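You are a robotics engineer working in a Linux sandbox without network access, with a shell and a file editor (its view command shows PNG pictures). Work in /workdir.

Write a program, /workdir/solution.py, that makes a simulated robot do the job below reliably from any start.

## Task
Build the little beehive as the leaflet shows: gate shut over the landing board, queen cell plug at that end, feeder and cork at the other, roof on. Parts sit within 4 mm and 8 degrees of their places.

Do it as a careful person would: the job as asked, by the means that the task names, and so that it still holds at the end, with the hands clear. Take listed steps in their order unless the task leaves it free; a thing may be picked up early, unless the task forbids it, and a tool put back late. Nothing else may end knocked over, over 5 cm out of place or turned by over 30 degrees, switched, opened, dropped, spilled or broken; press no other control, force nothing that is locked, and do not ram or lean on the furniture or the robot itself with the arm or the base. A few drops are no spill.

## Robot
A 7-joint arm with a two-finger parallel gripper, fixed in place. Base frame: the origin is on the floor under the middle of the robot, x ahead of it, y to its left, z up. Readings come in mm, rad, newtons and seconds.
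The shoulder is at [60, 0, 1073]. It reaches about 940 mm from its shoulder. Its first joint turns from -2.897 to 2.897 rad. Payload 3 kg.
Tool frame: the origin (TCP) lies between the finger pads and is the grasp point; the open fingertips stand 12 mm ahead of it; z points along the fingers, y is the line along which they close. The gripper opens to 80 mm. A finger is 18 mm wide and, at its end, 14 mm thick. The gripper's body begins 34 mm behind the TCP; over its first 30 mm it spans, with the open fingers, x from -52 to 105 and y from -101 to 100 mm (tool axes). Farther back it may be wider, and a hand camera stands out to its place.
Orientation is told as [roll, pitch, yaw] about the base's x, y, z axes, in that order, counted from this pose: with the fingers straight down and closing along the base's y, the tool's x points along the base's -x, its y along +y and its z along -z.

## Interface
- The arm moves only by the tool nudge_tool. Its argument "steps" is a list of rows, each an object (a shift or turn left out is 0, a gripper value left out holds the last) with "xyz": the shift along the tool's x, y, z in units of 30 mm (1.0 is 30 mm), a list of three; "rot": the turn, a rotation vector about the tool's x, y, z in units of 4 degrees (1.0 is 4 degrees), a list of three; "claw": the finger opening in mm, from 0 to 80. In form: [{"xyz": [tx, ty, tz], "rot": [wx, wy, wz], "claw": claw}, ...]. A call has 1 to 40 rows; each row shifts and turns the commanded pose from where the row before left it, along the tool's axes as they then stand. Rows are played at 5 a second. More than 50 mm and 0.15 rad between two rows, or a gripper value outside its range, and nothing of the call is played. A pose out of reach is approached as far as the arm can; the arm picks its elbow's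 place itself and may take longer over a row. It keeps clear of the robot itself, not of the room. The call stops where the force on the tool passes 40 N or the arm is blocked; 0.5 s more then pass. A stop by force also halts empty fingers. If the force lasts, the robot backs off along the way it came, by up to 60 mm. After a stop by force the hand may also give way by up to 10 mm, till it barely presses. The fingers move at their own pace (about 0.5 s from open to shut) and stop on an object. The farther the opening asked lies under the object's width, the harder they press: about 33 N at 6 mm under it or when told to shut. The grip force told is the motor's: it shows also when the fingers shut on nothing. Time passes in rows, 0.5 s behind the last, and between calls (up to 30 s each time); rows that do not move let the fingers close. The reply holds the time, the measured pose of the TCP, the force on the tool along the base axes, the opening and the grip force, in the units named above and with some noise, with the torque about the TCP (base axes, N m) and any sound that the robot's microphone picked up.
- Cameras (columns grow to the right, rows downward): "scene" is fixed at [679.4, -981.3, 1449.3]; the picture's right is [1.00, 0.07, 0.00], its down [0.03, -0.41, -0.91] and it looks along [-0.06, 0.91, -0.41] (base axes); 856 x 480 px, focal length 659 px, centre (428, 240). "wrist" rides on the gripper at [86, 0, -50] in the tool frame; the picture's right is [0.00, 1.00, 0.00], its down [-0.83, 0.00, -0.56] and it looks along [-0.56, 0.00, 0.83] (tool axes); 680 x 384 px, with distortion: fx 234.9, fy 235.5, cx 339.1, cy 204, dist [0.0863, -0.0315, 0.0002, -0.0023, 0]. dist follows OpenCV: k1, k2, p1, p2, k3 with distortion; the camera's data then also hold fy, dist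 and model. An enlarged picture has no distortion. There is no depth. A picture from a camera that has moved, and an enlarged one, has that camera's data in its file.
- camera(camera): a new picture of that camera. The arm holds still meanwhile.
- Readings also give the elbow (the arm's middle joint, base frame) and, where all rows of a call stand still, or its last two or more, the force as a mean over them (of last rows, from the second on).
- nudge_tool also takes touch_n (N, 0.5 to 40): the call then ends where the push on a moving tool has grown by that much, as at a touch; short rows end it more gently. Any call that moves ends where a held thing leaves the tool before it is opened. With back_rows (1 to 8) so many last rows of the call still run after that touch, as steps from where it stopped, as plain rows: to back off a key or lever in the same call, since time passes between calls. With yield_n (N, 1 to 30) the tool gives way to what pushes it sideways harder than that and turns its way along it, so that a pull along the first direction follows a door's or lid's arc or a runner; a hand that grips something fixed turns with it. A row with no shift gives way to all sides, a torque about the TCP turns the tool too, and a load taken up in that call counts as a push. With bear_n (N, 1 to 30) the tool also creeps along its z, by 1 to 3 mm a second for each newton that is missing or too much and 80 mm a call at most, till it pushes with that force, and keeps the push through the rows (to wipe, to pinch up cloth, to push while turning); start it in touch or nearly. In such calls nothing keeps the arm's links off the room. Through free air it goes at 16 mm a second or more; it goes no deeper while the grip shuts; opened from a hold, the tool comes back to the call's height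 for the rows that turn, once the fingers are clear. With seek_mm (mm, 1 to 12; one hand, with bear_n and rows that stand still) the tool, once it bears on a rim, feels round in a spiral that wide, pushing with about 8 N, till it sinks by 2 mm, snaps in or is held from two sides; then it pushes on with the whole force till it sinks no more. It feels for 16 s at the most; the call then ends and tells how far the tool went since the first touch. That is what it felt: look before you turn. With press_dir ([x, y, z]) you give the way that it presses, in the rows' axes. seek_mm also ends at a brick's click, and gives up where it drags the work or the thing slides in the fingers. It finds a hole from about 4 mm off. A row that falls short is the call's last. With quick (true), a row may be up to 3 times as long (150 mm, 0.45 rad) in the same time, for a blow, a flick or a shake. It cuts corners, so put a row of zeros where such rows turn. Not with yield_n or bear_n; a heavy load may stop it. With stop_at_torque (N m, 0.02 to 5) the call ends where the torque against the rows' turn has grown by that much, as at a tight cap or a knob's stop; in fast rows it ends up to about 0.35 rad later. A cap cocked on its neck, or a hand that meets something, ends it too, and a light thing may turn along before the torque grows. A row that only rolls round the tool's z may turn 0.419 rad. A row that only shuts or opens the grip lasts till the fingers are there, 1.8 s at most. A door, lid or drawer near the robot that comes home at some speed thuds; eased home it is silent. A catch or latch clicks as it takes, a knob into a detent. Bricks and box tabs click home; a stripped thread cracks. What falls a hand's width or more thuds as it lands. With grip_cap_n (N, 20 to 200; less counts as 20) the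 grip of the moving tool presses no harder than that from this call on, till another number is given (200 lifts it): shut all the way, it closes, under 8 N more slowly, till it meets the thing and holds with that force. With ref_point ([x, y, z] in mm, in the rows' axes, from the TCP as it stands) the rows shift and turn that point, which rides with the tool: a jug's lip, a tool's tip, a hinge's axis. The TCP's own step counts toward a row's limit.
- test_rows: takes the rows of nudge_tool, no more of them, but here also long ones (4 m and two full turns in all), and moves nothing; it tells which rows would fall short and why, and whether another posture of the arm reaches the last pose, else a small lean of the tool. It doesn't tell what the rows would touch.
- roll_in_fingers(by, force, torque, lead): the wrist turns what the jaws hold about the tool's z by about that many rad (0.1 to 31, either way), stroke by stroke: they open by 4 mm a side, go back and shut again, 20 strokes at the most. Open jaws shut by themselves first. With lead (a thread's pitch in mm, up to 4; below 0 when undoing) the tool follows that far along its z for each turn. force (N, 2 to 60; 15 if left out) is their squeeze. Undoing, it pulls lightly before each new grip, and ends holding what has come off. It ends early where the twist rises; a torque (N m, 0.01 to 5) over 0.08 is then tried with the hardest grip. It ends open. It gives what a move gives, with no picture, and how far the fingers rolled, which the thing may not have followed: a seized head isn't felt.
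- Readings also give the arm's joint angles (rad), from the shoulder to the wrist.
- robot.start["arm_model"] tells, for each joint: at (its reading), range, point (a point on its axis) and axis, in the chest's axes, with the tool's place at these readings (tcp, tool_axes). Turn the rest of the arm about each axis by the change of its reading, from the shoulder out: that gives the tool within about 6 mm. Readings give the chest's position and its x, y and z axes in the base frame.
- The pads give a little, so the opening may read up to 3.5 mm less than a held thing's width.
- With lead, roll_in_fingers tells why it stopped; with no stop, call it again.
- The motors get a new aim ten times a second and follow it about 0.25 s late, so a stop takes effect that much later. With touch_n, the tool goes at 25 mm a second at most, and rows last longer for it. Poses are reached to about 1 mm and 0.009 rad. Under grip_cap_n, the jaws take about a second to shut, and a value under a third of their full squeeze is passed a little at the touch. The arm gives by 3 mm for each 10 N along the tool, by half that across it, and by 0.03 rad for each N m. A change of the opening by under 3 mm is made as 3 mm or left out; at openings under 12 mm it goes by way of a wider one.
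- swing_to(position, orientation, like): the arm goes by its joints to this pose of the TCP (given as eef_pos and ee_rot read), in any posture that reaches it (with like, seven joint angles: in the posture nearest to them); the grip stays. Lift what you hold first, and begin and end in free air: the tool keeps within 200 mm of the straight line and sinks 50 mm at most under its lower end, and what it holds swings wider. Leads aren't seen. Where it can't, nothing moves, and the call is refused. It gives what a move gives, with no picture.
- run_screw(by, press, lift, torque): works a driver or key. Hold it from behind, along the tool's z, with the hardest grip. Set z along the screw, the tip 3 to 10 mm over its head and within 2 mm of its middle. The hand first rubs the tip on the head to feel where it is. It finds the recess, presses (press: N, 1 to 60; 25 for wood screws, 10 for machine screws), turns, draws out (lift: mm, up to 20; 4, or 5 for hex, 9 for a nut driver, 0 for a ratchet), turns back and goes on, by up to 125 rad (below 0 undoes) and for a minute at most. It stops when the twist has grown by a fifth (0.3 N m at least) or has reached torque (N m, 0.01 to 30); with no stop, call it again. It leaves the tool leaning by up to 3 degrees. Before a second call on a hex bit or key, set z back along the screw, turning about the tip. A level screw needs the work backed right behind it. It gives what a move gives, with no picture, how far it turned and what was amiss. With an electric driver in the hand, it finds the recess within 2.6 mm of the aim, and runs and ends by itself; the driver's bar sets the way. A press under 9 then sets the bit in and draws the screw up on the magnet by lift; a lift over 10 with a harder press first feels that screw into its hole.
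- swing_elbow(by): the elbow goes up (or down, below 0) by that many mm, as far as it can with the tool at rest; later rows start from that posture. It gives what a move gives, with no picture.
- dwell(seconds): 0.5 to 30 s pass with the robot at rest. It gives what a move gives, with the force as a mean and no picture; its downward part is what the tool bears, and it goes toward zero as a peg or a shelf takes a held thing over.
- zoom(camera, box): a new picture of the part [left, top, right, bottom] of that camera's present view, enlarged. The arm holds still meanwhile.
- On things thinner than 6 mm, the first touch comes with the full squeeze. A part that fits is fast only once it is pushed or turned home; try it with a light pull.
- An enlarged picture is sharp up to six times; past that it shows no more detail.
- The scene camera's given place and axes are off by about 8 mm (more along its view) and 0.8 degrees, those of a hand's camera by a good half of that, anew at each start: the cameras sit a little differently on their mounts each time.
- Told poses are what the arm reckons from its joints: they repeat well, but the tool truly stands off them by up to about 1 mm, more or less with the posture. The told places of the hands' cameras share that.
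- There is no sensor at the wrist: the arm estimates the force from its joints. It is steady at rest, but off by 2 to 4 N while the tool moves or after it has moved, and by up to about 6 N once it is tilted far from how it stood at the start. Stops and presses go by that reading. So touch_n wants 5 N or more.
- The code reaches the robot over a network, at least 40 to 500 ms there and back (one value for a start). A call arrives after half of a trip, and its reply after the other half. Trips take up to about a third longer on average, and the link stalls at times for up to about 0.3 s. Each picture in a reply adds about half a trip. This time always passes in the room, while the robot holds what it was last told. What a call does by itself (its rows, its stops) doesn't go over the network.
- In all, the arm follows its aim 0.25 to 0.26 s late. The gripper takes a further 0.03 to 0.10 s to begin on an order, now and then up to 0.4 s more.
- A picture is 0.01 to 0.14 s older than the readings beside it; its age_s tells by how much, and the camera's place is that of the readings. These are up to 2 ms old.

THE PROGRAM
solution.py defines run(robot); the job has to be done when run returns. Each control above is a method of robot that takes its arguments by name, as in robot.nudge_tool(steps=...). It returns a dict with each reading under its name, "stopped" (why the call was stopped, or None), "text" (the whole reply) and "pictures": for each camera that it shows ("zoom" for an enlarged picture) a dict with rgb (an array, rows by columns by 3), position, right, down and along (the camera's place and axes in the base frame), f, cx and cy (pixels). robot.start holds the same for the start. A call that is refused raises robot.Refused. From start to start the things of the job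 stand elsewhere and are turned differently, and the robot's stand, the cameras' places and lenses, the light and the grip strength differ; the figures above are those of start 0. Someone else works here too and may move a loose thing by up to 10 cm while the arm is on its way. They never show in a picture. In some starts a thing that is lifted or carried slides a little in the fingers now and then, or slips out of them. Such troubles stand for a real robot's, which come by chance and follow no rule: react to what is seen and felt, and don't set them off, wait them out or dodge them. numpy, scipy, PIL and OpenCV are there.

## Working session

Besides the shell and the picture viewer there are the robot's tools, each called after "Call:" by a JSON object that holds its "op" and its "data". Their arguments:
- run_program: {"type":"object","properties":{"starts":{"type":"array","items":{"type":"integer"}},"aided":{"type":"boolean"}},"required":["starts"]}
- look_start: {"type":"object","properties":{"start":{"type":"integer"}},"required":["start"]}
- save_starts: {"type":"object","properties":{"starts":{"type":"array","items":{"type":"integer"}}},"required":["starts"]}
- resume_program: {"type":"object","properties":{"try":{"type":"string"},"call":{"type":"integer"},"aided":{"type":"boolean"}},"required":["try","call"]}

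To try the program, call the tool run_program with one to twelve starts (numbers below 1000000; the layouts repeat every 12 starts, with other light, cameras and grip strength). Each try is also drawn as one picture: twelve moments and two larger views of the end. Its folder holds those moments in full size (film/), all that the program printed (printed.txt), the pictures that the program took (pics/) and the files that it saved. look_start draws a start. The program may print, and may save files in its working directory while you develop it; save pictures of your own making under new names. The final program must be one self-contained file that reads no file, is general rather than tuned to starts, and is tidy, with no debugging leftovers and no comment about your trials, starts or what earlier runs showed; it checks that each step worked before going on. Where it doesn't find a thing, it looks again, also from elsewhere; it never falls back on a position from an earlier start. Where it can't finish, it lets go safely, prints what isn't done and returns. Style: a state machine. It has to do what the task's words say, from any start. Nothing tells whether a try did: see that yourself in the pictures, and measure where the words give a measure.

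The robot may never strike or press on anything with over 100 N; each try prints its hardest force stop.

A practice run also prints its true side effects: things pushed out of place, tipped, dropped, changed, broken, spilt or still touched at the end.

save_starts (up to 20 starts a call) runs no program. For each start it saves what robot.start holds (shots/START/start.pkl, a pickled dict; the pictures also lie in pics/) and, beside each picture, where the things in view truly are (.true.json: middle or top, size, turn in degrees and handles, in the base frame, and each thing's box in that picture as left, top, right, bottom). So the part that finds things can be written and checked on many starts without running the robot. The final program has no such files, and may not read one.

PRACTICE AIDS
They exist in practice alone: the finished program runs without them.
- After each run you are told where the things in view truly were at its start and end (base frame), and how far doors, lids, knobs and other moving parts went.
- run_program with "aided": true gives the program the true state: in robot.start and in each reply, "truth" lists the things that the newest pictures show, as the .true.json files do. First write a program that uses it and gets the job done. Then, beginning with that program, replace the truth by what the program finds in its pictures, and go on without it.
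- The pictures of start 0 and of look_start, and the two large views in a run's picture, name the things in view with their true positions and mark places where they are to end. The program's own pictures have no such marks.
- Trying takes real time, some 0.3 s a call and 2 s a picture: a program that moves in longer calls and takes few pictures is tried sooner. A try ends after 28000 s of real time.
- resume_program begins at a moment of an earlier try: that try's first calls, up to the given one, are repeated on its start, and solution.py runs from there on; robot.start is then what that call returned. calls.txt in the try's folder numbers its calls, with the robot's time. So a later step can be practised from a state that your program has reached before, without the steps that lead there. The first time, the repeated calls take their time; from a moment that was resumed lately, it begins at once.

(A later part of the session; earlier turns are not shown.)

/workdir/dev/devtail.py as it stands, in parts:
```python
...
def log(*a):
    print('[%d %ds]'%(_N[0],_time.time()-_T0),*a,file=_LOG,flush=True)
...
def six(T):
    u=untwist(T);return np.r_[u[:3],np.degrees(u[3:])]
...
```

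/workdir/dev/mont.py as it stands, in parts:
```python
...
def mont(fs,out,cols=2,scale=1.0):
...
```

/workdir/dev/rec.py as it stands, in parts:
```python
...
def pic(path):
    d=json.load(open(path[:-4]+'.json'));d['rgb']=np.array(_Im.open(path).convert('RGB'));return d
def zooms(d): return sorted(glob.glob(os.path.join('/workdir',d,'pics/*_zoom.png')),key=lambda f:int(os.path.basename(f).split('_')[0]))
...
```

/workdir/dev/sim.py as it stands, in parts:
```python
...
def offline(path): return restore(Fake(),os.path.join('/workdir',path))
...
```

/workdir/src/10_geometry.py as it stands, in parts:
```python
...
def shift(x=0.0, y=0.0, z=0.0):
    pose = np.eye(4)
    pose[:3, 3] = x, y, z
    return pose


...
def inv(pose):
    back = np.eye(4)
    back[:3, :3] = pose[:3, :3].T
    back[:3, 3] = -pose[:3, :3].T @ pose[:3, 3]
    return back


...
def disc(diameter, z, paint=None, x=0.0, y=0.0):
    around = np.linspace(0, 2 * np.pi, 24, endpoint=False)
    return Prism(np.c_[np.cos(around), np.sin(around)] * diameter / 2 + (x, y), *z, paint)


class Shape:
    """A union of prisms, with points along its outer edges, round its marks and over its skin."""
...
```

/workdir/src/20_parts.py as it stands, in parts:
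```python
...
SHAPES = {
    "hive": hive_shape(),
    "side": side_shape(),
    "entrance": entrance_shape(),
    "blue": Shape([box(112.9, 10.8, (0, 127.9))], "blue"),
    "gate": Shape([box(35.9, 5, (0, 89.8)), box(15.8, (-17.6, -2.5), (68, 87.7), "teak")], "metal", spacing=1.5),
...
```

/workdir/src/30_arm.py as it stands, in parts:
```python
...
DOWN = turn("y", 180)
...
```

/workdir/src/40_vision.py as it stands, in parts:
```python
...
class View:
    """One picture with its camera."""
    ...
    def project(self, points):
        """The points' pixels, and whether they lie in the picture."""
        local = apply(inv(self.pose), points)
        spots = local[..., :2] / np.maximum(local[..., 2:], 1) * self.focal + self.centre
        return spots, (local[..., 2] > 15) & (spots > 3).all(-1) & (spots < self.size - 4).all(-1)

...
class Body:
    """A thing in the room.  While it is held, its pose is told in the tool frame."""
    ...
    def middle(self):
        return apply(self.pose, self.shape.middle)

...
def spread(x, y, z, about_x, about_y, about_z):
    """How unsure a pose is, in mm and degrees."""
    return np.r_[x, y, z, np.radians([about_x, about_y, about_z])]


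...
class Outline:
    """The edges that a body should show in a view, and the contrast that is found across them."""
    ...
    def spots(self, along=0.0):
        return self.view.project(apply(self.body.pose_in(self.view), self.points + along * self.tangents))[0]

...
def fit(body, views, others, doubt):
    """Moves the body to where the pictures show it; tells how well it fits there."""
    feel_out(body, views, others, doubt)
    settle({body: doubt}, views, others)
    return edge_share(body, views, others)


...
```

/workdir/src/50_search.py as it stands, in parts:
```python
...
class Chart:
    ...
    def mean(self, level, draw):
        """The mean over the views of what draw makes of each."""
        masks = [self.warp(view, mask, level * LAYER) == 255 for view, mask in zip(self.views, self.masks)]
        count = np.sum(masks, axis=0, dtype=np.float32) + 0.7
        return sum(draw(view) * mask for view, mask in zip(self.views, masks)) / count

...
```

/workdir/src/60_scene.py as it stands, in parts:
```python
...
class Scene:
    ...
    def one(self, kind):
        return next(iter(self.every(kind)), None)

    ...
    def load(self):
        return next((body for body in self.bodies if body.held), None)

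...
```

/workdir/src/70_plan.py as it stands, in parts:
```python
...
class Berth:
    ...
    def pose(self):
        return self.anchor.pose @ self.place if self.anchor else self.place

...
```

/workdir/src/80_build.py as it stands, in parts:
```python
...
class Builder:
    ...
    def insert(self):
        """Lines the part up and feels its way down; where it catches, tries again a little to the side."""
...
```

View /tmp/m.png

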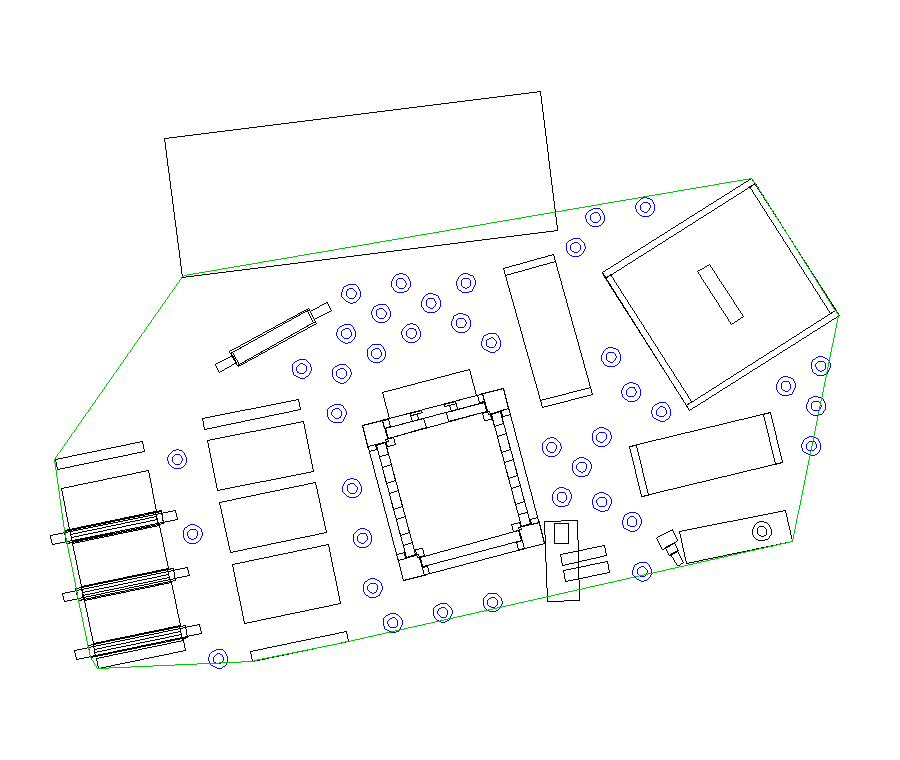

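```bash
cd /workdir; cat dev/mont.py; ls runs/023_start60/pics | tail -3; cd runs/023_start60; python3 ../../dev/mont.py 2 0.6 v489*.jpg v494*.jpg v501*.jpg v505*.jpg v513*.jpg v545*.jpg
```

```text
import sys
from PIL import Image, ImageDraw
def mont(fs,out,cols=2,scale=1.0):
    ims=[Image.open(f).convert('RGB') if isinstance(f,str) else Image.fromarray(f) for f in fs]
    if scale!=1: ims=[i.resize((int(i.width*scale),int(i.height*scale)),Image.LANCZOS) for i in ims]
    w=max(i.width for i in ims);h=max(i.height for i in ims)
    W=Image.new('RGB',(w*cols,h*((len(ims)+cols-1)//cols)))
    for k,i in enumerate(ims):
        W.paste(i,(w*(k%cols),h*(k//cols)))
        if isinstance(fs[k],str): ImageDraw.Draw(W).text((w*(k%cols)+3,h*(k//cols)+3),fs[k].split('/')[-1],fill=(0,255,255))
    W.save(out)
if __name__=='__main__':
    mont(sys.argv[3:],'/tmp/m.png',int(sys.argv[1]),float(sys.argv[2]))
710_zoom.png
712_zoom.json
712_zoom.png
```

View /tmp/m.png

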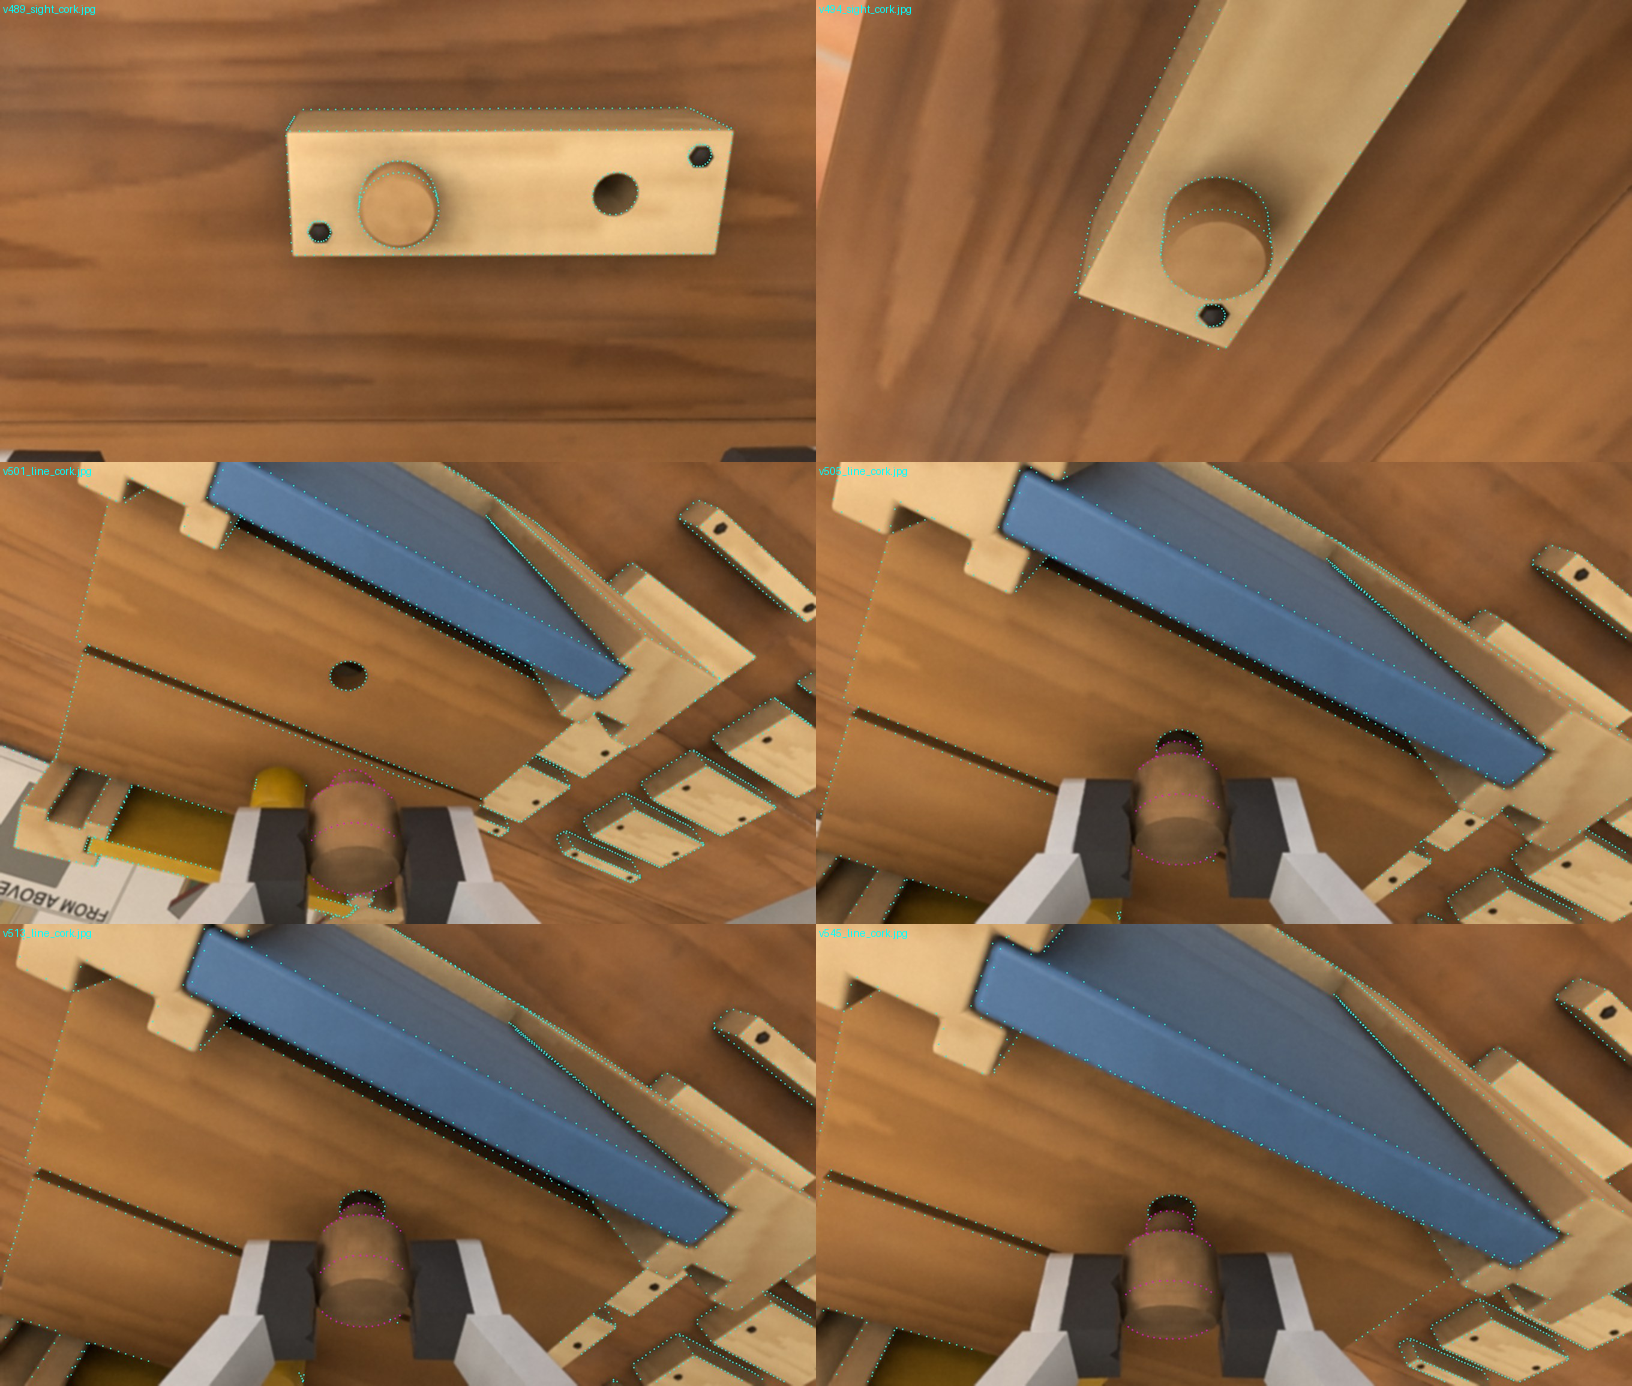

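```bash
cd /workdir; python3 - <<'E'
import json,glob
for k in (0,4):
  for t in json.load(open(glob.glob(f'shots/{k}/pics/*scene.true.json')[0]))['things']:
    if t['name'] in('cork stopper','queen cell plug','hive roof'): print(t)
E
cat dev/meas2.py | head -60; n=$(grep -n "STATE locate queen" runs/023_start60/log.txt | head -1 | cut -d: -f1); tail -n +$n runs/023_start60/log.txt | grep -v -e elbow -e "  off" -e "stop:" | cut -c1-200 | head -44
```

```text
{'name': 'queen cell plug', 'centre': [624.0, 75.0, 750.0], 'size': [20.0, 20.0, 42.0], 'yaw': 152.0, 'tilt': 90, 'foot_top_z': [740.0, 760.0], 'box': [439, 354, 452, 370]}
{'name': 'cork stopper', 'centre': [697.0, 4.0, 773.0], 'size': [21.0, 21.0, 22.0], 'yaw': -45.0, 'tilt': 0, 'foot_top_z': [762.0, 784.0], 'box': [478, 369, 490, 382]}
{'name': 'hive roof', 'centre': [891.0, 187.0, 766.0], 'size': [181.0, 197.0, 53.0], 'yaw': -114.0, 'tilt': 0, 'foot_top_z': [740.0, 793.0], 'box': [518, 301, 641, 379]}
{'name': 'queen cell plug', 'centre': [578.0, 189.0, 750.0], 'size': [20.0, 20.0, 42.0], 'yaw': -175.0, 'tilt': 90, 'foot_top_z': [740.0, 760.0], 'box': [399, 295, 409, 310]}
{'name': 'cork stopper', 'centre': [697.0, 4.0, 773.0], 'size': [21.0, 21.0, 22.0], 'yaw': -45.0, 'tilt': 0, 'foot_top_z': [762.0, 784.0], 'box': [443, 346, 454, 358]}
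{'name': 'hive roof', 'centre': [924.0, 161.0, 766.0], 'size': [181.0, 197.0, 53.0], 'yaw': -60.0, 'tilt': 0, 'foot_top_z': [740.0, 793.0], 'box': [506, 288, 641, 368]}
exec(open('/workdir/dev/meas.py').read())
D3,_=load('runs/005_start3');x3=np.array([2.226,0.904,1.706,-0.254,-0.087,0.199])
D4,_=load('runs/007_start4');x4=np.array([-4.458,0.769,-5.492,0.916,-0.209,-0.267])
def P(D,*t): return [d['pic'] for d in D if d['tag'] in t]
def side(L=129,T=11,H=100,nw=11.6,nd=9,p=30):
    e=[-L/2]+[c*p+k*nw/2 for c in(-1.5,-.5,.5,1.5) for k in(-1,1)]+[L/2]
    return [box(L,T,(0,H-nd))]+[box(e[i:i+2],T,(H-nd,H)) for i in range(0,10,2)],[]
def frame(L=110,T=14,H=84,tb=10,E=142,ew=10,eh=8,sb=6,st=12,sl=110):
    return [box(L,T,(H-tb,H)),box(E,ew,(H-eh,H)),box((sl/2-sb,sl/2),st,(0,H-tb)),box((-sl/2+sb,-sl/2),st,(0,H-tb)),box(sl-2*sb,3,(0,H-tb))],[]
def feeder(L=100,T=20,H=84,E=142,ew=10,eh=8,w=2):
    return [box(L,(T/2-w,T/2),(0,H)),box(L,(-T/2+w,-T/2),(0,H)),box((L/2-w,L/2),T,(0,H)),box((-L/2+w,-L/2),T,(0,H)),box((L/2,E/2),ew,(H-eh,H)),box((-L/2,-E/2),ew,(H-eh,H))],[]
def cover(L=161,W=57,H=16,t=8,lip=8,hole=12.5,hy=0):
    return [box(L,W,(H-t,H)),box((L/2-lip,L/2),W,(0,H-t)),box((-L/2+lip,-L/2),W,(0,H-t))],[disc(hole,(0,H),0,hy)]
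def roof(L=181,W=197,H=29,t=5,hl=60,hw=16,hh=53,rl=180,rw=196):
    return [box(L,W,(H-t,H)),box(rl,rw,(0,H-t)),box(hl,hw,(H,hh))],[]
def entr(L=113,T=11,H=128,ro=23,ri=18.8,li=13,g=5.5,rt=9,rh=55):
    s=[box(L,T,(0,H))]
    for a in(1,-1): s+=[box((a*ri,a*ro),(-T/2-g,-T/2),(0,rh)),box((a*li,a*ro),(-T/2-rt,-T/2-g),(0,rh))]
    return s,[]
def gate(W=36,t=4,H=90,kw=16,kd=20,k0=66,k1=84):
    return [box(W,t,(0,H)),box(kw,(t/2-kd,-t/2),(k0,k1))],[]
def stand(L=50,g=5.6,W=29.6,H=25,sx=15,sy=9,sd=6):
    return [box(L,(g/2,W/2),(0,H)),box(L,(-g/2,-W/2),(0,H))],[disc(sd,(0,H),a*sx,b*sy) for a in(1,-1) for b in(1,-1)]
def block(L=120,W=36,H=30,hx=30,hole=12.5,cd=21,ch=44,sx=52,sy=10,sd=6):
    return [box(L,W,(0,H)),disc(cd,(H,ch),hx)],[disc(hole,(0,H),-hx),disc(sd,(0,H),sx,sy),disc(sd,(0,H),-sx,-sy)]
def plug(hd=20,H=42,hh=14,nd=11.4,nh=8,cd=8,tip=5):
    return [disc(hd,(-hh/2,hh/2)),disc(nd,(-hh/2-nh,-hh/2)),disc(cd,(hh/2-H+tip,-hh/2-nh))],[]
ims=[]
def go(name,pics,x,poses,show,**k):
    f=globals()[name];par=defaults(f);print(name);fx=k.pop('fix',())
    r=measure(pics,x,f,par,poses,[p for p in par if p not in fx],show=show,**k);ims.extend(measure.ims);return r
[424 970s] STATE locate queen cell plug
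[429 978s]   sight plug 0.84 [ 0.02 -1.04  0.63  0.29 -0.08  0.06]
[429 978s] STATE plan queen cell plug
[430 983s]   route hold [   0.      4.5    -7.     -0.    127.28 -127.28] tool polar [  7.58 568.   754.3   -0.     0.   144.6 ] berth None [ 13.05 620.68 755.03   0.     0.   106.95]
[430 983s] STATE grasp queen cell plug
[433 987s]   sight plug 0.92 [-0.84  1.55 -0.04 -0.34 -0.2  -0.06]
[436 991s]   gap 41.4
[437 992s] STATE carry queen cell plug
[438 997s] STATE insert queen cell plug
[440 999s]   line 25 miss [1.71 1.3 ] [-1.5   1.09 -1.15  0.01 -0.02  1.16] merit 0.70 grip [ 1.34  0.32 -0.49 -0.28 -0.94  0.46] anchor 0.00 [0. 0. 0.]
[442 1001s]   line 25 miss [0.37 0.39] [ 0.14  0.17 -0.27  0.24  0.04 -1.27] merit 0.70 grip [ 1.29  0.32 -0.55 -0.33  0.51  0.41] anchor 0.00 [0. 0. 0.]
[443 1004s]   down (0, 0) height 1.0 [0.5 0.4 0.7]
[443 1004s] STATE release queen cell plug
[446 1007s] STATE locate queen cell plug
[451 1015s]   sight plug 0.87 [ 4.27  0.05  0.3   0.07  0.84 -0.03]
[451 1015s] STATE plan queen cell plug
[452 1016s]   route hold [  0.     6.8   14.    95.51  95.51 -47.62] tool polar [ 13.99 639.85 757.37  -0.19   0.62  16.84] berth cover [ 33.13 617.45 890.83   0.89   0.24 105.01]
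[452 1016s] STATE grasp queen cell plug
[456 1020s]   sight plug 0.89 [-0.04  0.79  0.58 -0.55 -0.03  0.02]
[459 1023s]   gap 18.6
[460 1025s] STATE carry queen cell plug
[463 1033s] STATE insert queen cell plug
[465 1035s]   line 45 miss [1.28 1.6 ] [ 1.15 -1.41  1.33 -0.43 -0.27 -0.22] merit 0.56 grip [-0.07  0.16  0.16  0.18 -0.28  0.04] anchor 0.95 [-0.81 -0.87  0.18]
[467 1037s]   line 45 miss [0.18 0.98] [ 0.17  1.23 -0.15 -0.71  0.02 -0.18] merit 0.56 grip [ 1.7   0.06 -1.21  0.07 -0.83  0.13] anchor 0.94 [-0.18  0.2   0.02]
[469 1040s]   line 24 miss [1.43 0.37] [ 1.36 -0.51 -0.26  0.66  0.06  1.23] merit 0.49 grip [ 0.34  0.1  -0.16 -0.08 -0.4  -0.09] anchor 0.82 [ 0.15 -1.1  -0.81]
[471 1042s]   line 24 miss [0.72 0.49] [ 0.64 -0.53 -0.04  0.2  -0.13  0.44] merit 0.49 grip [-0.4   0.13  0.41  0.04 -0.15  0.01] anchor 0.76 [ 1.34 -0.62 -0.37]
[473 1045s]   line 24 miss [0.3  0.14] [ 0.22 -0.05  0.26  0.37 -0.13  0.46] merit 0.50 grip [-0.87  0.12  0.77  0.02  0.02  0.  ] anchor 0.74 [ 0.49 -0.17  0.  ]
[474 1050s]   down (0, 0) height 4.5 [-0.8 -0.4  2.8]
[475 1054s]   down (0, 0) height -0.0 [-4.4 -2.5  3.7]
[475 1054s] STATE release queen cell plug
[478 1058s] STATE check queen cell plug
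[483 1065s]   measure hive 0.64 [ 0.08  0.32 -0.09] [0.9  0.88 0.89 0.43] [ 0.9   1.42 -1.73] 2.0
[483 1065s] STATE choose queen cell plug
[483 1065s] CHECKPOINT 483 12 table 740.5
[483 1065s] STATE locate cork
[489 1073s]   sight cork 1.0 [ 0.18  0.52 -1.35  0.39 -0.54 -3.1 ]
[489 1073s] STATE plan cork
[490 1075s]   route hold [  0.     0.    14.5  -46.59 173.87   0.  ] tool polar [  0.34 635.75 785.28  -0.    -0.01 -18.67] berth cover [ 32.14 557.97 886.83   0.    -0.01  45.48]
[490 1075s] STATE grasp cork
[494 1078s]   sight cork 0.88 [-0.18  0.   -0.28  0.34  0.16  0.33]
[497 1082s]   gap 19.6
[498 1083s] STATE carry cork
[499 1088s] STATE insert cork
[501 1090s]   SLID
```

```bash
cd /workdir; cat runs/023_start60/calls.txt | sed -n '498,506p' | cut -c1-120; python3 - <<'E'
import glob,os,sys
sys.path.insert(0,'dev')
from mont import mont
from PIL import Image
import numpy as np
ims=[]
for s in (60,64,66,67,69,71):
    f=sorted(glob.glob(f'runs/023_start{s}/v*line_cork.jpg'))[0]
    im=Image.open(f);w,h=im.size
    print(f,im.size)
    ims.append(np.array(im.crop((w//2-300,h-400,w//2+200,h))))
mont(ims,'/tmp/m.png',3,1)
E
```

```text
498 907.9 s nudge_tool
499 913.0 s nudge_tool
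500 914.2 s nudge_tool
501 914.5 s zoom
502 916.3 s nudge_tool
503 916.6 s zoom
504 918.4 s nudge_tool
505 918.7 s zoom
506 920.3 s nudge_tool
runs/023_start60/v501_line_cork.jpg (1360, 770)
runs/023_start64/v468_line_cork.jpg (1360, 770)
runs/023_start66/v495_line_cork.jpg (1360, 770)
runs/023_start67/v513_line_cork.jpg (1360, 770)
runs/023_start69/v506_line_cork.jpg (1360, 770)
runs/023_start71/v523_line_cork.jpg (1360, 770)
```

View /tmp/m.png

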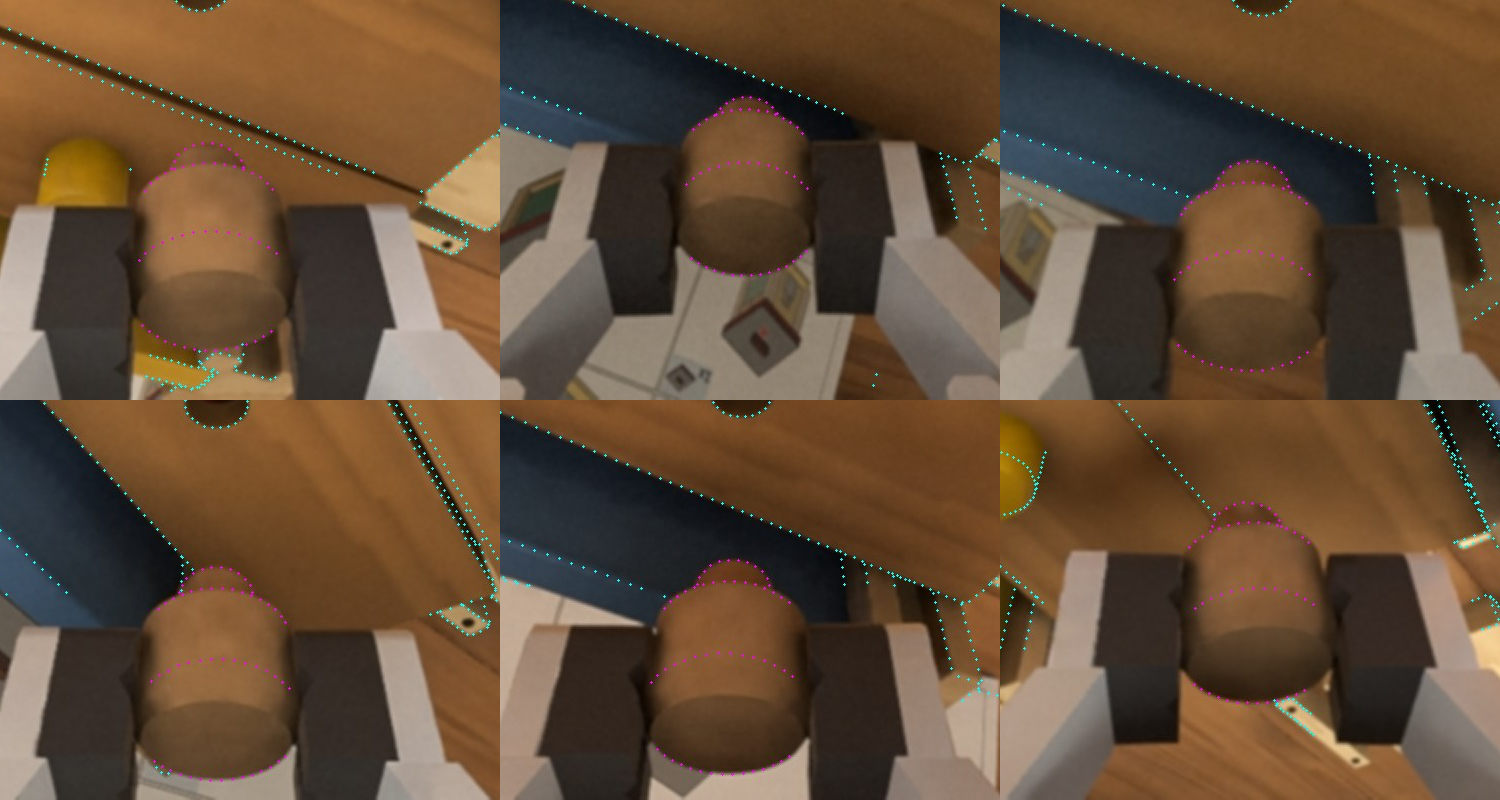

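```bash
cd /workdir; cat > dev/shot.py <<'E'
# dev: recorded pictures by call number:  b=at('023_start60',501); v=view('023_start60',501,b,gap)
exec(open('/workdir/dev/rec.py').read().split("if __name__")[0])
def calls(run): return [l.split() for l in open(f'/workdir/runs/{run}/calls.txt') if l[0].isdigit()]
def picfile(run,call):
    z=[int(c[0]) for c in calls(run) if c[-1]=='zoom' or 'zoom' in c];return zooms('runs/'+run)[z.index(call)]
def at(run,call):
    c=[int(f.split('ck')[-1][:-4]) for f in glob.glob(f'/workdir/runs/{run}/ck*.pkl')]
    return offline(f'runs/{run}/ck{max(k for k in c if k<=call)}.pkl')
def view(run,call,b,gap=80): return View(pic(picfile(run,call)),b.scene.camera,gap)
def shots(run,name): return [int(os.path.basename(f)[1:].split('_')[0]) for f in sorted(glob.glob(f'/workdir/runs/{run}/v*_{name}.jpg'))]
def draw(v,bodies,k=2):
    im=cv2.resize(np.clip(v.image,0,255).astype('u1'),None,fx=k,fy=k,interpolation=cv2.INTER_CUBIC)
    for x in bodies:
        for u in Outline(x,v,bodies).spots(): cv2.circle(im,(int((u[0]+.5)*k),int((u[1]+.5)*k)),1,(255,0,255) if x.held else (0,255,255),-1)
    return im
E
cat > /tmp/t.py <<'E'
exec(open('/workdir/dev/shot.py').read())
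D=[]
for s in (60,64,66,67,69,71):
    r=f'023_start{s}';c=shots(r,'line_cork')[0];b=at(r,c);D.append((b,view(r,c,b,19.6)))
def test(hd,hh,sd,sl,show=False):
    SHAPES['cork']=Shape([disc(hd,(0,hh)),disc(sd,(-sl,0))],'cork',spacing=1.5);o=[];ims=[]
    for b,v in D:
        p=Body('cork',inv(shift(z=14.5)@DOWN));p.held=True
        m=fit(p,[v],[],spread(1.5,.4,1.5,.4,2,.4));o.append(np.r_[m,six(p.pose@shift(z=14.5)@DOWN)[[0,2,4]]])
        im=draw(v,[p]);h,w=im.shape[:2];ims.append(im[h-400:,w//2-300:w//2+200])
    print(hd,hh,sd,sl,np.mean(o,0),np.std(o,0))
    if show: mont(ims,'/tmp/m.png',3,1)
for a in [(21,14,11,8),(20,14,11,8),(20.5,14,11,8),(21,13.8,11,8),(21,14.5,11,8),(21,14,10,8),(21,14,10.5,8),(21,14,11.5,8),(21,14,12,8)]: test(*a)
test(21,14,11,8,True)
E
python3 /tmp/t.py
```

```text
21 14 11 8 [ 0.61 -3.68  3.07 -1.57] [0.06 0.58 0.47 0.59]
20 14 11 8 [ 0.54 -0.3   0.51  1.6 ] [0.05 1.44 0.95 3.38]
20.5 14 11 8 [ 0.58 -2.32  2.22 -1.46] [0.06 1.07 0.98 2.5 ]
21 13.8 11 8 [ 0.61 -3.16  2.64 -1.72] [0.06 0.57 0.47 0.57]
21 14.5 11 8 [ 0.55 -0.52  0.39 -0.95] [0.1  3.02 2.79 0.49]
21 14 10 8 [ 0.6  -1.83  1.4   0.55] [0.05 2.57 1.92 0.62]
21 14 10.5 8 [ 0.61 -3.34  2.72 -0.51] [0.06 0.63 0.48 0.35]
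21 14 11.5 8 [ 0.58 -2.92  2.44 -0.18] [0.07 1.22 1.55 3.82]
21 14 12 8 [ 0.54 -2.34  1.69  2.23] [0.06 1.16 1.28 4.15]
21 14 11 8 [ 0.61 -3.68  3.07 -1.57] [0.06 0.58 0.47 0.59]
```

View /tmp/m.png

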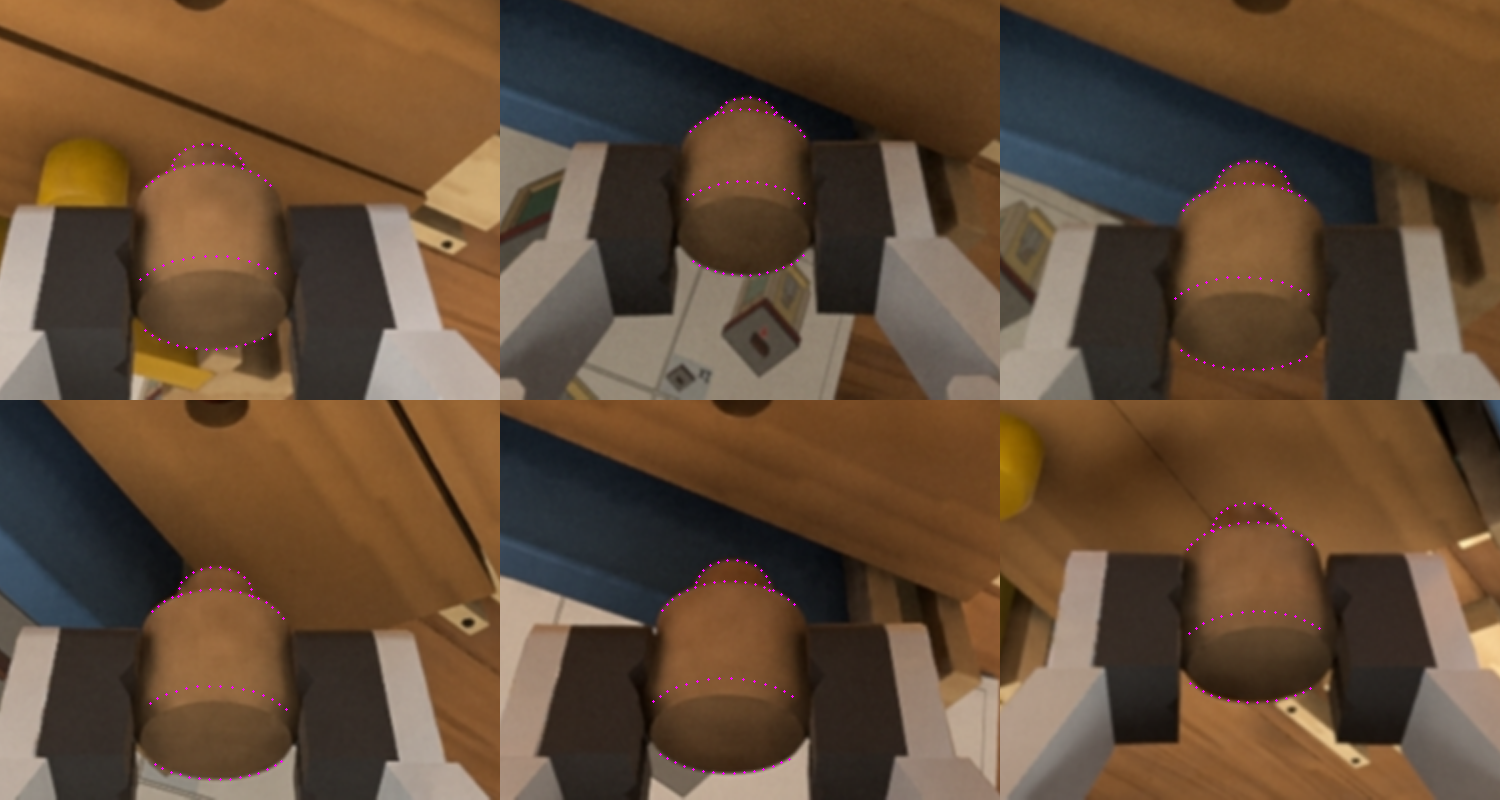

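```bash
cd /workdir; cat > /tmp/t.py <<'E'
exec(open('/workdir/dev/shot.py').read())
ims=[]
for s in (60,66,69,71):
    r=f'023_start{s}';c=shots(r,'sight_cork')[1];b=at(r,c);v=view(r,c,b);u=v.project(b.scene.one('cork').middle[None])[0][0].astype(int)
    raw=pic(picfile(r,c))['rgb'];ims.append(cv2.resize(raw[max(0,u[1]-70):u[1]+70,u[0]-70:u[0]+70],None,fx=3,fy=3,interpolation=cv2.INTER_CUBIC))
for s in (60,66,69,71):
    r=f'023_start{s}';c=shots(r,'line_cork')[0];raw=pic(picfile(r,c))['rgb'].astype('f4');h,w=raw.shape[:2]
    im=raw[h-150:h-10,w//2-115:w//2+25];im=np.clip(im/im.mean()*120,0,255).astype('u1')
    ims.append(cv2.resize(im,None,fx=3,fy=3,interpolation=cv2.INTER_CUBIC))
mont(ims,'/tmp/m.png',4,1)
E
python3 /tmp/t.py
```

```text
(no output)
```

View /tmp/m.png

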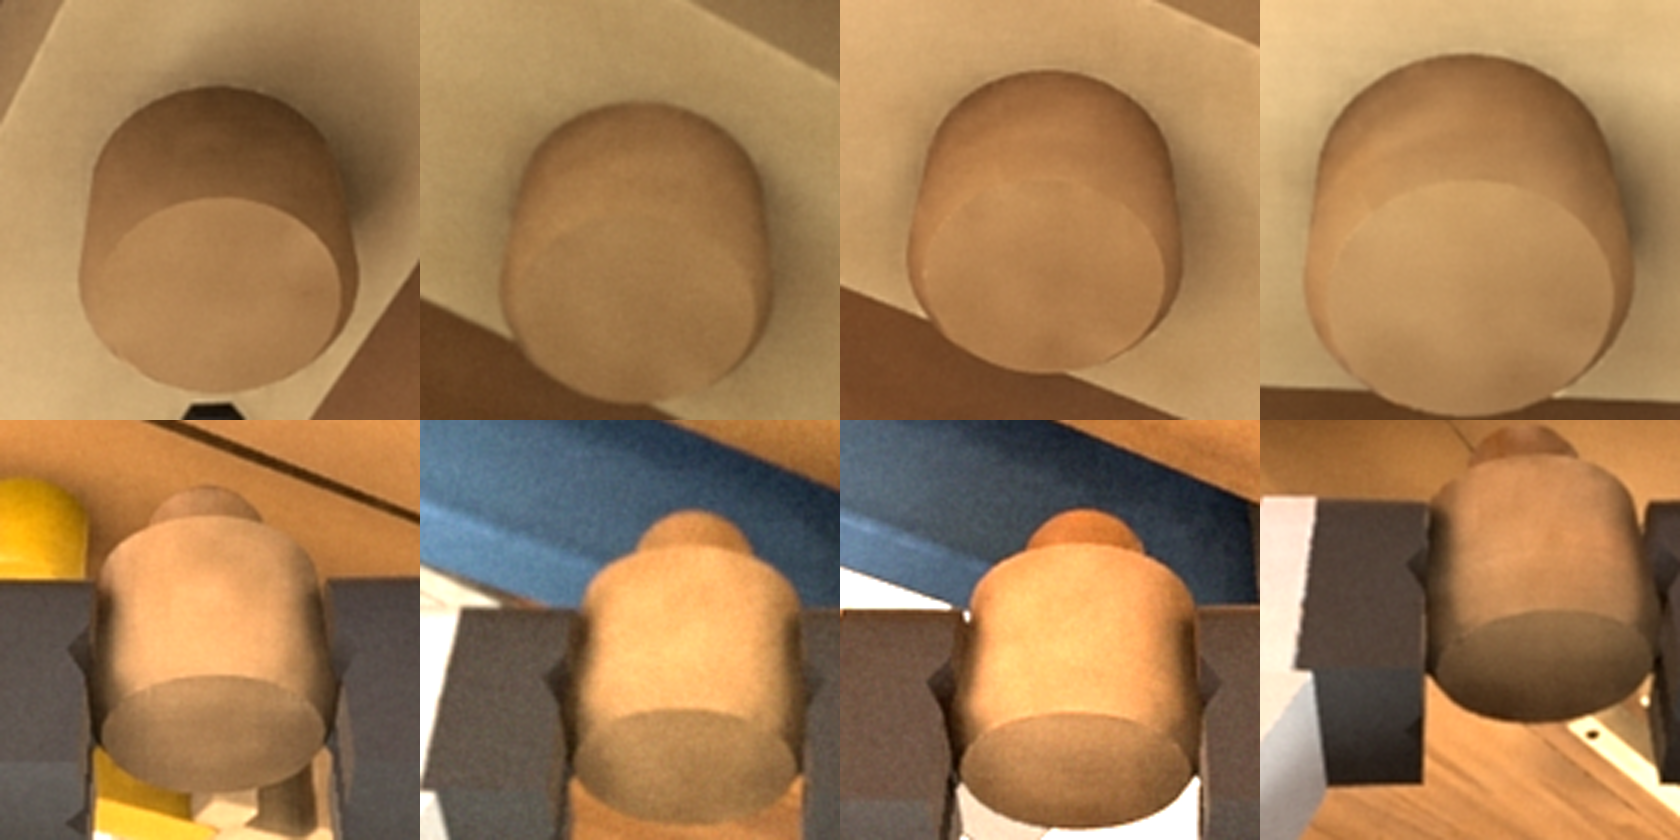

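```bash
cd /workdir; cat > /tmp/t.py <<'E'
exec(open('/workdir/dev/shot.py').read())
ims=[]
for s in (60,66,69,71):
    r=f'023_start{s}';c=shots(r,'sight_plug')[0];b=at(r,c);v=view(r,c,b);u=v.project(b.scene.one('plug').middle[None])[0][0].astype(int)
    raw=pic(picfile(r,c))['rgb'];ims.append(cv2.resize(raw[max(0,u[1]-70):u[1]+70,u[0]-70:u[0]+70],None,fx=3,fy=3,interpolation=cv2.INTER_CUBIC))
for s in (60,63,69,71):
    r=f'023_start{s}';c=shots(r,'line_plug')[-1];im=np.array(_Im.open(f'/workdir/runs/{r}/v{c}_line_plug.jpg'));h,w=im.shape[:2]
    ims.append(im[h-470:h-50,w//2-210:w//2+210])
mont(ims,'/tmp/m.png',4,1)
E
python3 /tmp/t.py; cat > lgs <<'E'
#!/bin/sh
# ./lgs RUN 'pattern' [lines] : log from the first line that matches
n=$(grep -n "$2" runs/$1*/log.txt | head -1 | cut -d: -f1)
tail -n +$n runs/$1*/log.txt | grep -v -e elbow -e "  off " -e "as was asked" -e "STATE \(locate\|plan\|carry\|release\|choose\|insert\)" | sed -e 's/ \+/ /g' -e 's/\[ /[/g' | cut -c1-${W:-175} | head -${3:-40}
E
chmod +x lgs; ./lgs 023_start63 "STATE locate queen" 60
```

```text
[379 908s] sight plug 0.86 [0.01 0.28 -0.1 -0.2 -0.86 0.13]
[380 920s] route hold [0. 4.5 -7. -0. 127.28 -127.28] tool polar [18.29 500.26 755.17 0. -0. 58.15] berth None [13.37 680.24 755.23 -0. -0. -13.37]
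[380 920s] STATE grasp queen cell plug
[383 923s] sight plug 0.95 [-0.68 0.59 0.1 -0.07 -0.01 -0.19]
[386 927s] gap 41.3
[388 930s] stop: stopped in row 4: the held thing left the tool; the commanded pose is now the measured one [0.7 0.7 -0.1]
[388 930s] SETBACK the arm did not arrive (stopped in row 4: the held thing left the tool; the commanded pose is now the measured one)
[388 930s] STATE recover queen cell plug
[388 930s] SETBACK the queen cell plug slipped out of the fingers
[388 930s] STATE recover queen cell plug
[396 941s] refound [528.04 158.8 750.65] [0.98 -0.21 0. ]
[401 948s] sight plug 0.81 [0.17 -0.57 1.4 -10.93 -0.64 1.37]
[401 948s] STATE drag queen cell plug
[401 948s] drag [18.57 508.93 773.42 0. -0. 15.12] [-6.9 -31.25 0. ]
[404 952s] sight plug 0.8 [-0.53 0.67 -0.54 -0.08 0.54 0.22]
[412 961s] sight plug 0.88 [3.48 -0.16 0.04 -0.72 -13.26 -2.89]
[412 962s] dragged [-2.66 -12.23 -0.06] [-0.72 -13.26 -2.89]
[412 962s] STATE drag queen cell plug
[412 963s] drag [17.09 501.94 773.96 0. -0. 15.43] [-13.75 -28.9 0. ]
[415 966s] sight plug 0.8 [-0.45 0.09 -0.02 -0.22 -4.23 -1. ]
[423 975s] sight plug 0.84 [0.62 -0.2 0.82 -0.04 4.57 1. ]
[423 975s] dragged [-5.84 -14.33 -0.02] [-0.04 4.57 1. ]
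[423 975s] STATE drag queen cell plug
[423 976s] drag [15.67 491.97 774.04 0. -0. 0.39] [-4.88 -10.41 0. ]
[426 980s] sight plug 0.66 [-0.25 0.03 -1.35 0.01 -2.34 -0.55]
[434 988s] sight plug 0.83 [-1.82 -0.14 1.56 -0.08 2.39 0.64]
[434 988s] dragged [-1.9 -7.54 0.15] [-0.08 2.39 0.64]
[435 989s] route hold [0. 6.8 14. 99.52 -99.52 43.27] tool polar [13.99 487.24 760.03 0.36 0.41 141.35] berth cover [29.17 604.3 890.85 0.78 0.25 -72. ]
[435 989s] STATE grasp queen cell plug
[440 995s] sight plug 0.73 [-0.46 -0.9 -0.41 -0.18 1.07 -0.04]
[443 999s] gap 18.7
[448 1011s] SLID
[448 1011s] line 45 miss [0.49 0.27] [-0.37 -0.88 -16.45 1.78 0.2 0.42] merit 0.97 grip [-12.36 -0.28 11.47 0.08 -2.02 -0.07] anchor 0.96 [0.67 -0.21 -0.16]
[450 1013s] line 24 miss [0.28 0.06] [0.21 -0.19 -0.53 0.56 -0.14 -0.23] merit 0.96 grip [-12.38 -0.26 11.49 0.15 -2.24 -0.15] anchor 0.97 [0.15 -0.09 -0.02]
[451 1016s] down (0, 0) height 6.4 [-0.2 0.2 -0.9]
[452 1019s] down (0, 0) height 6.3 [-0.7 -0.1 -0.4]
[455 1022s] line 24 miss [0.48 0.93] [-0.42 0.84 -0.09 0.16 0.09 0.34] merit 0.95 grip [-12.35 -0.22 11.49 0.18 -2.29 -0.27] anchor 0.97 [0. 0.04 0.02]
[457 1024s] line 24 miss [0.14 0.31] [-0.16 -0.12 0.16 -0.42 -0.13 -0.27] merit 0.95 grip [-12.35 -0.25 11.47 -0.02 -2.11 -0.06] anchor 0.97 [-0.5 -0.06 -0.01]
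[458 1028s] down (0.7, 0) height 6.3 [-1.8 0. -0.3]
[459 1031s] down (0.7, 0) height 6.3 [-1.7 0.9 -0.3]
[462 1035s] line 24 miss [0.39 0.11] [0.16 -0.09 -0.06 0.03 -0.49 -0.38] merit 0.94 grip [-12.35 -0.26 11.49 0.05 -2.08 0.1 ] anchor 0.98 [-0.05 -0.08 0.07]
[464 1037s] line 24 miss [0.14 0.32] [-0.07 -0.39 -0.01 0.2 0.15 0.02] merit 0.94 grip [-12.36 -0.26 11.49 -0.14 -2.11 0.05] anchor 0.96 [0.4 0.08 -0.01]
[465 1041s] down (-0.7, 0) height 6.4 [-2.1 0. -1.7]
[466 1044s] down (-0.7, 0) height 6.4 [-2.2 0.5 -1.5]
[469 1047s] line 24 miss [0.12 0.99] [0. -0.85 -0.25 -0.27 0.22 0.39] merit 0.92 grip [-12.36 -0.23 11.5 0.2 -2.07 -0.08] anchor 0.98 [0.38 0.15 -0.03]
[471 1049s] line 24 miss [0.35 0.44] [0.42 0.46 0.2 -0.07 0.21 -0.06] merit 0.93 grip [-12.35 -0.23 11.49 0.02 -2.01 -0.13] anchor 0.98 [-0.01 0.06 0.01]
[473 1051s] line 24 miss [0.47 0.25] [0.43 0.24 0.22 -0.02 -0.04 -0.27] merit 0.93 grip [-12.35 -0.25 11.49 0.02 -2.05 0.21] anchor 0.98 [0.17 0.04 -0.01]
[475 1054s] line 24 miss [0.03 0.84] [0.04 -0.84 0.35 0.01 0.16 -0.07] merit 0.93 grip [-12.36 -0.24 11.5 0.07 -2.09 -0.09] anchor 0.98 [0.18 0.04 0.02]
[477 1056s] line 24 miss [0.7 0.25] [-0.69 0.2 -0.55 0.13 0.02 0.03] merit 0.94 grip [-12.36 -0.26 11.49 -0.23 -2.29 -0.1 ] anchor 0.99 [-0.01 -0.01 0. ]
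[478 1059s] down (0, 0.7) height 6.2 [-0.7 0.8 0.2]
[479 1062s] down (0, 0.7) height 6.3 [-1.6 0.2 0.8]
[482 1065s] line 24 miss [0.81 0.18] [0.7 -0.15 0.36 -0.04 -0.22 0.22] merit 0.93 grip [-12.37 -0.24 11.5 0.05 -2.14 -0.07] anchor 0.97 [-0.08 0.24 0.01]
[484 1068s] line 24 miss [0.76 0.21] [0.69 -0.16 0.39 -0.09 -0.15 -0.12] merit 0.93 grip [-12.36 -0.28 11.5 -0.24 -2.09 0.1 ] anchor 0.98 [0. 0. -0.]
[486 1070s] line 24 miss [0.48 0.3 ] [-0.53 -0.24 -0.66 -0.1 -0.19 0.22] merit 0.91 grip [-12.39 -0.24 11.52 0.04 -2.08 -0.08] anchor 0.97 [-0.45 -0.19 -0.01]
[488 1073s] line 24 miss [0.57 0.56] [-0.41 0.44 0.39 0.2 0.31 -0.43] merit 0.92 grip [-12.36 -0.25 11.5 -0.1 -2.19 -0.02] anchor 0.97 [0.42 0.17 0.02]
[490 1075s] line 24 miss [0.32 1.17] [0.2 -1.09 -0.57 -0.08 -0.18 0.69] merit 0.93 grip [-12.37 -0.19 11.5 0.37 -2.09 -0.39] anchor 0.97 [0.23 -0.09 -0. ]
[491 1078s] down (0, -0.7) height 5.9 [-1.4 0.2 -0.4]
[492 1081s] down (0, -0.7) height 6.0 [-1.5 -0.1 -0.3]
[495 1084s] line 24 miss [0.33 0.93] [-0.25 0.91 0.09 -0.04 0.07 -0.62] merit 0.92 grip [-12.37 -0.25 11.51 -0.02 -2.07 -0.02] anchor 0.96 [-0.24 0.1 0. ]
[497 1086s] line 24 miss [0.06 0.39] [0.1 -0.38 0.13 -0.02 0.1 0.01] merit 0.91 grip [-12.37 -0.23 11.51 0.05 -2.07 -0.12] anchor 0.96 [-0.04 -0.15 -0.02]
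```

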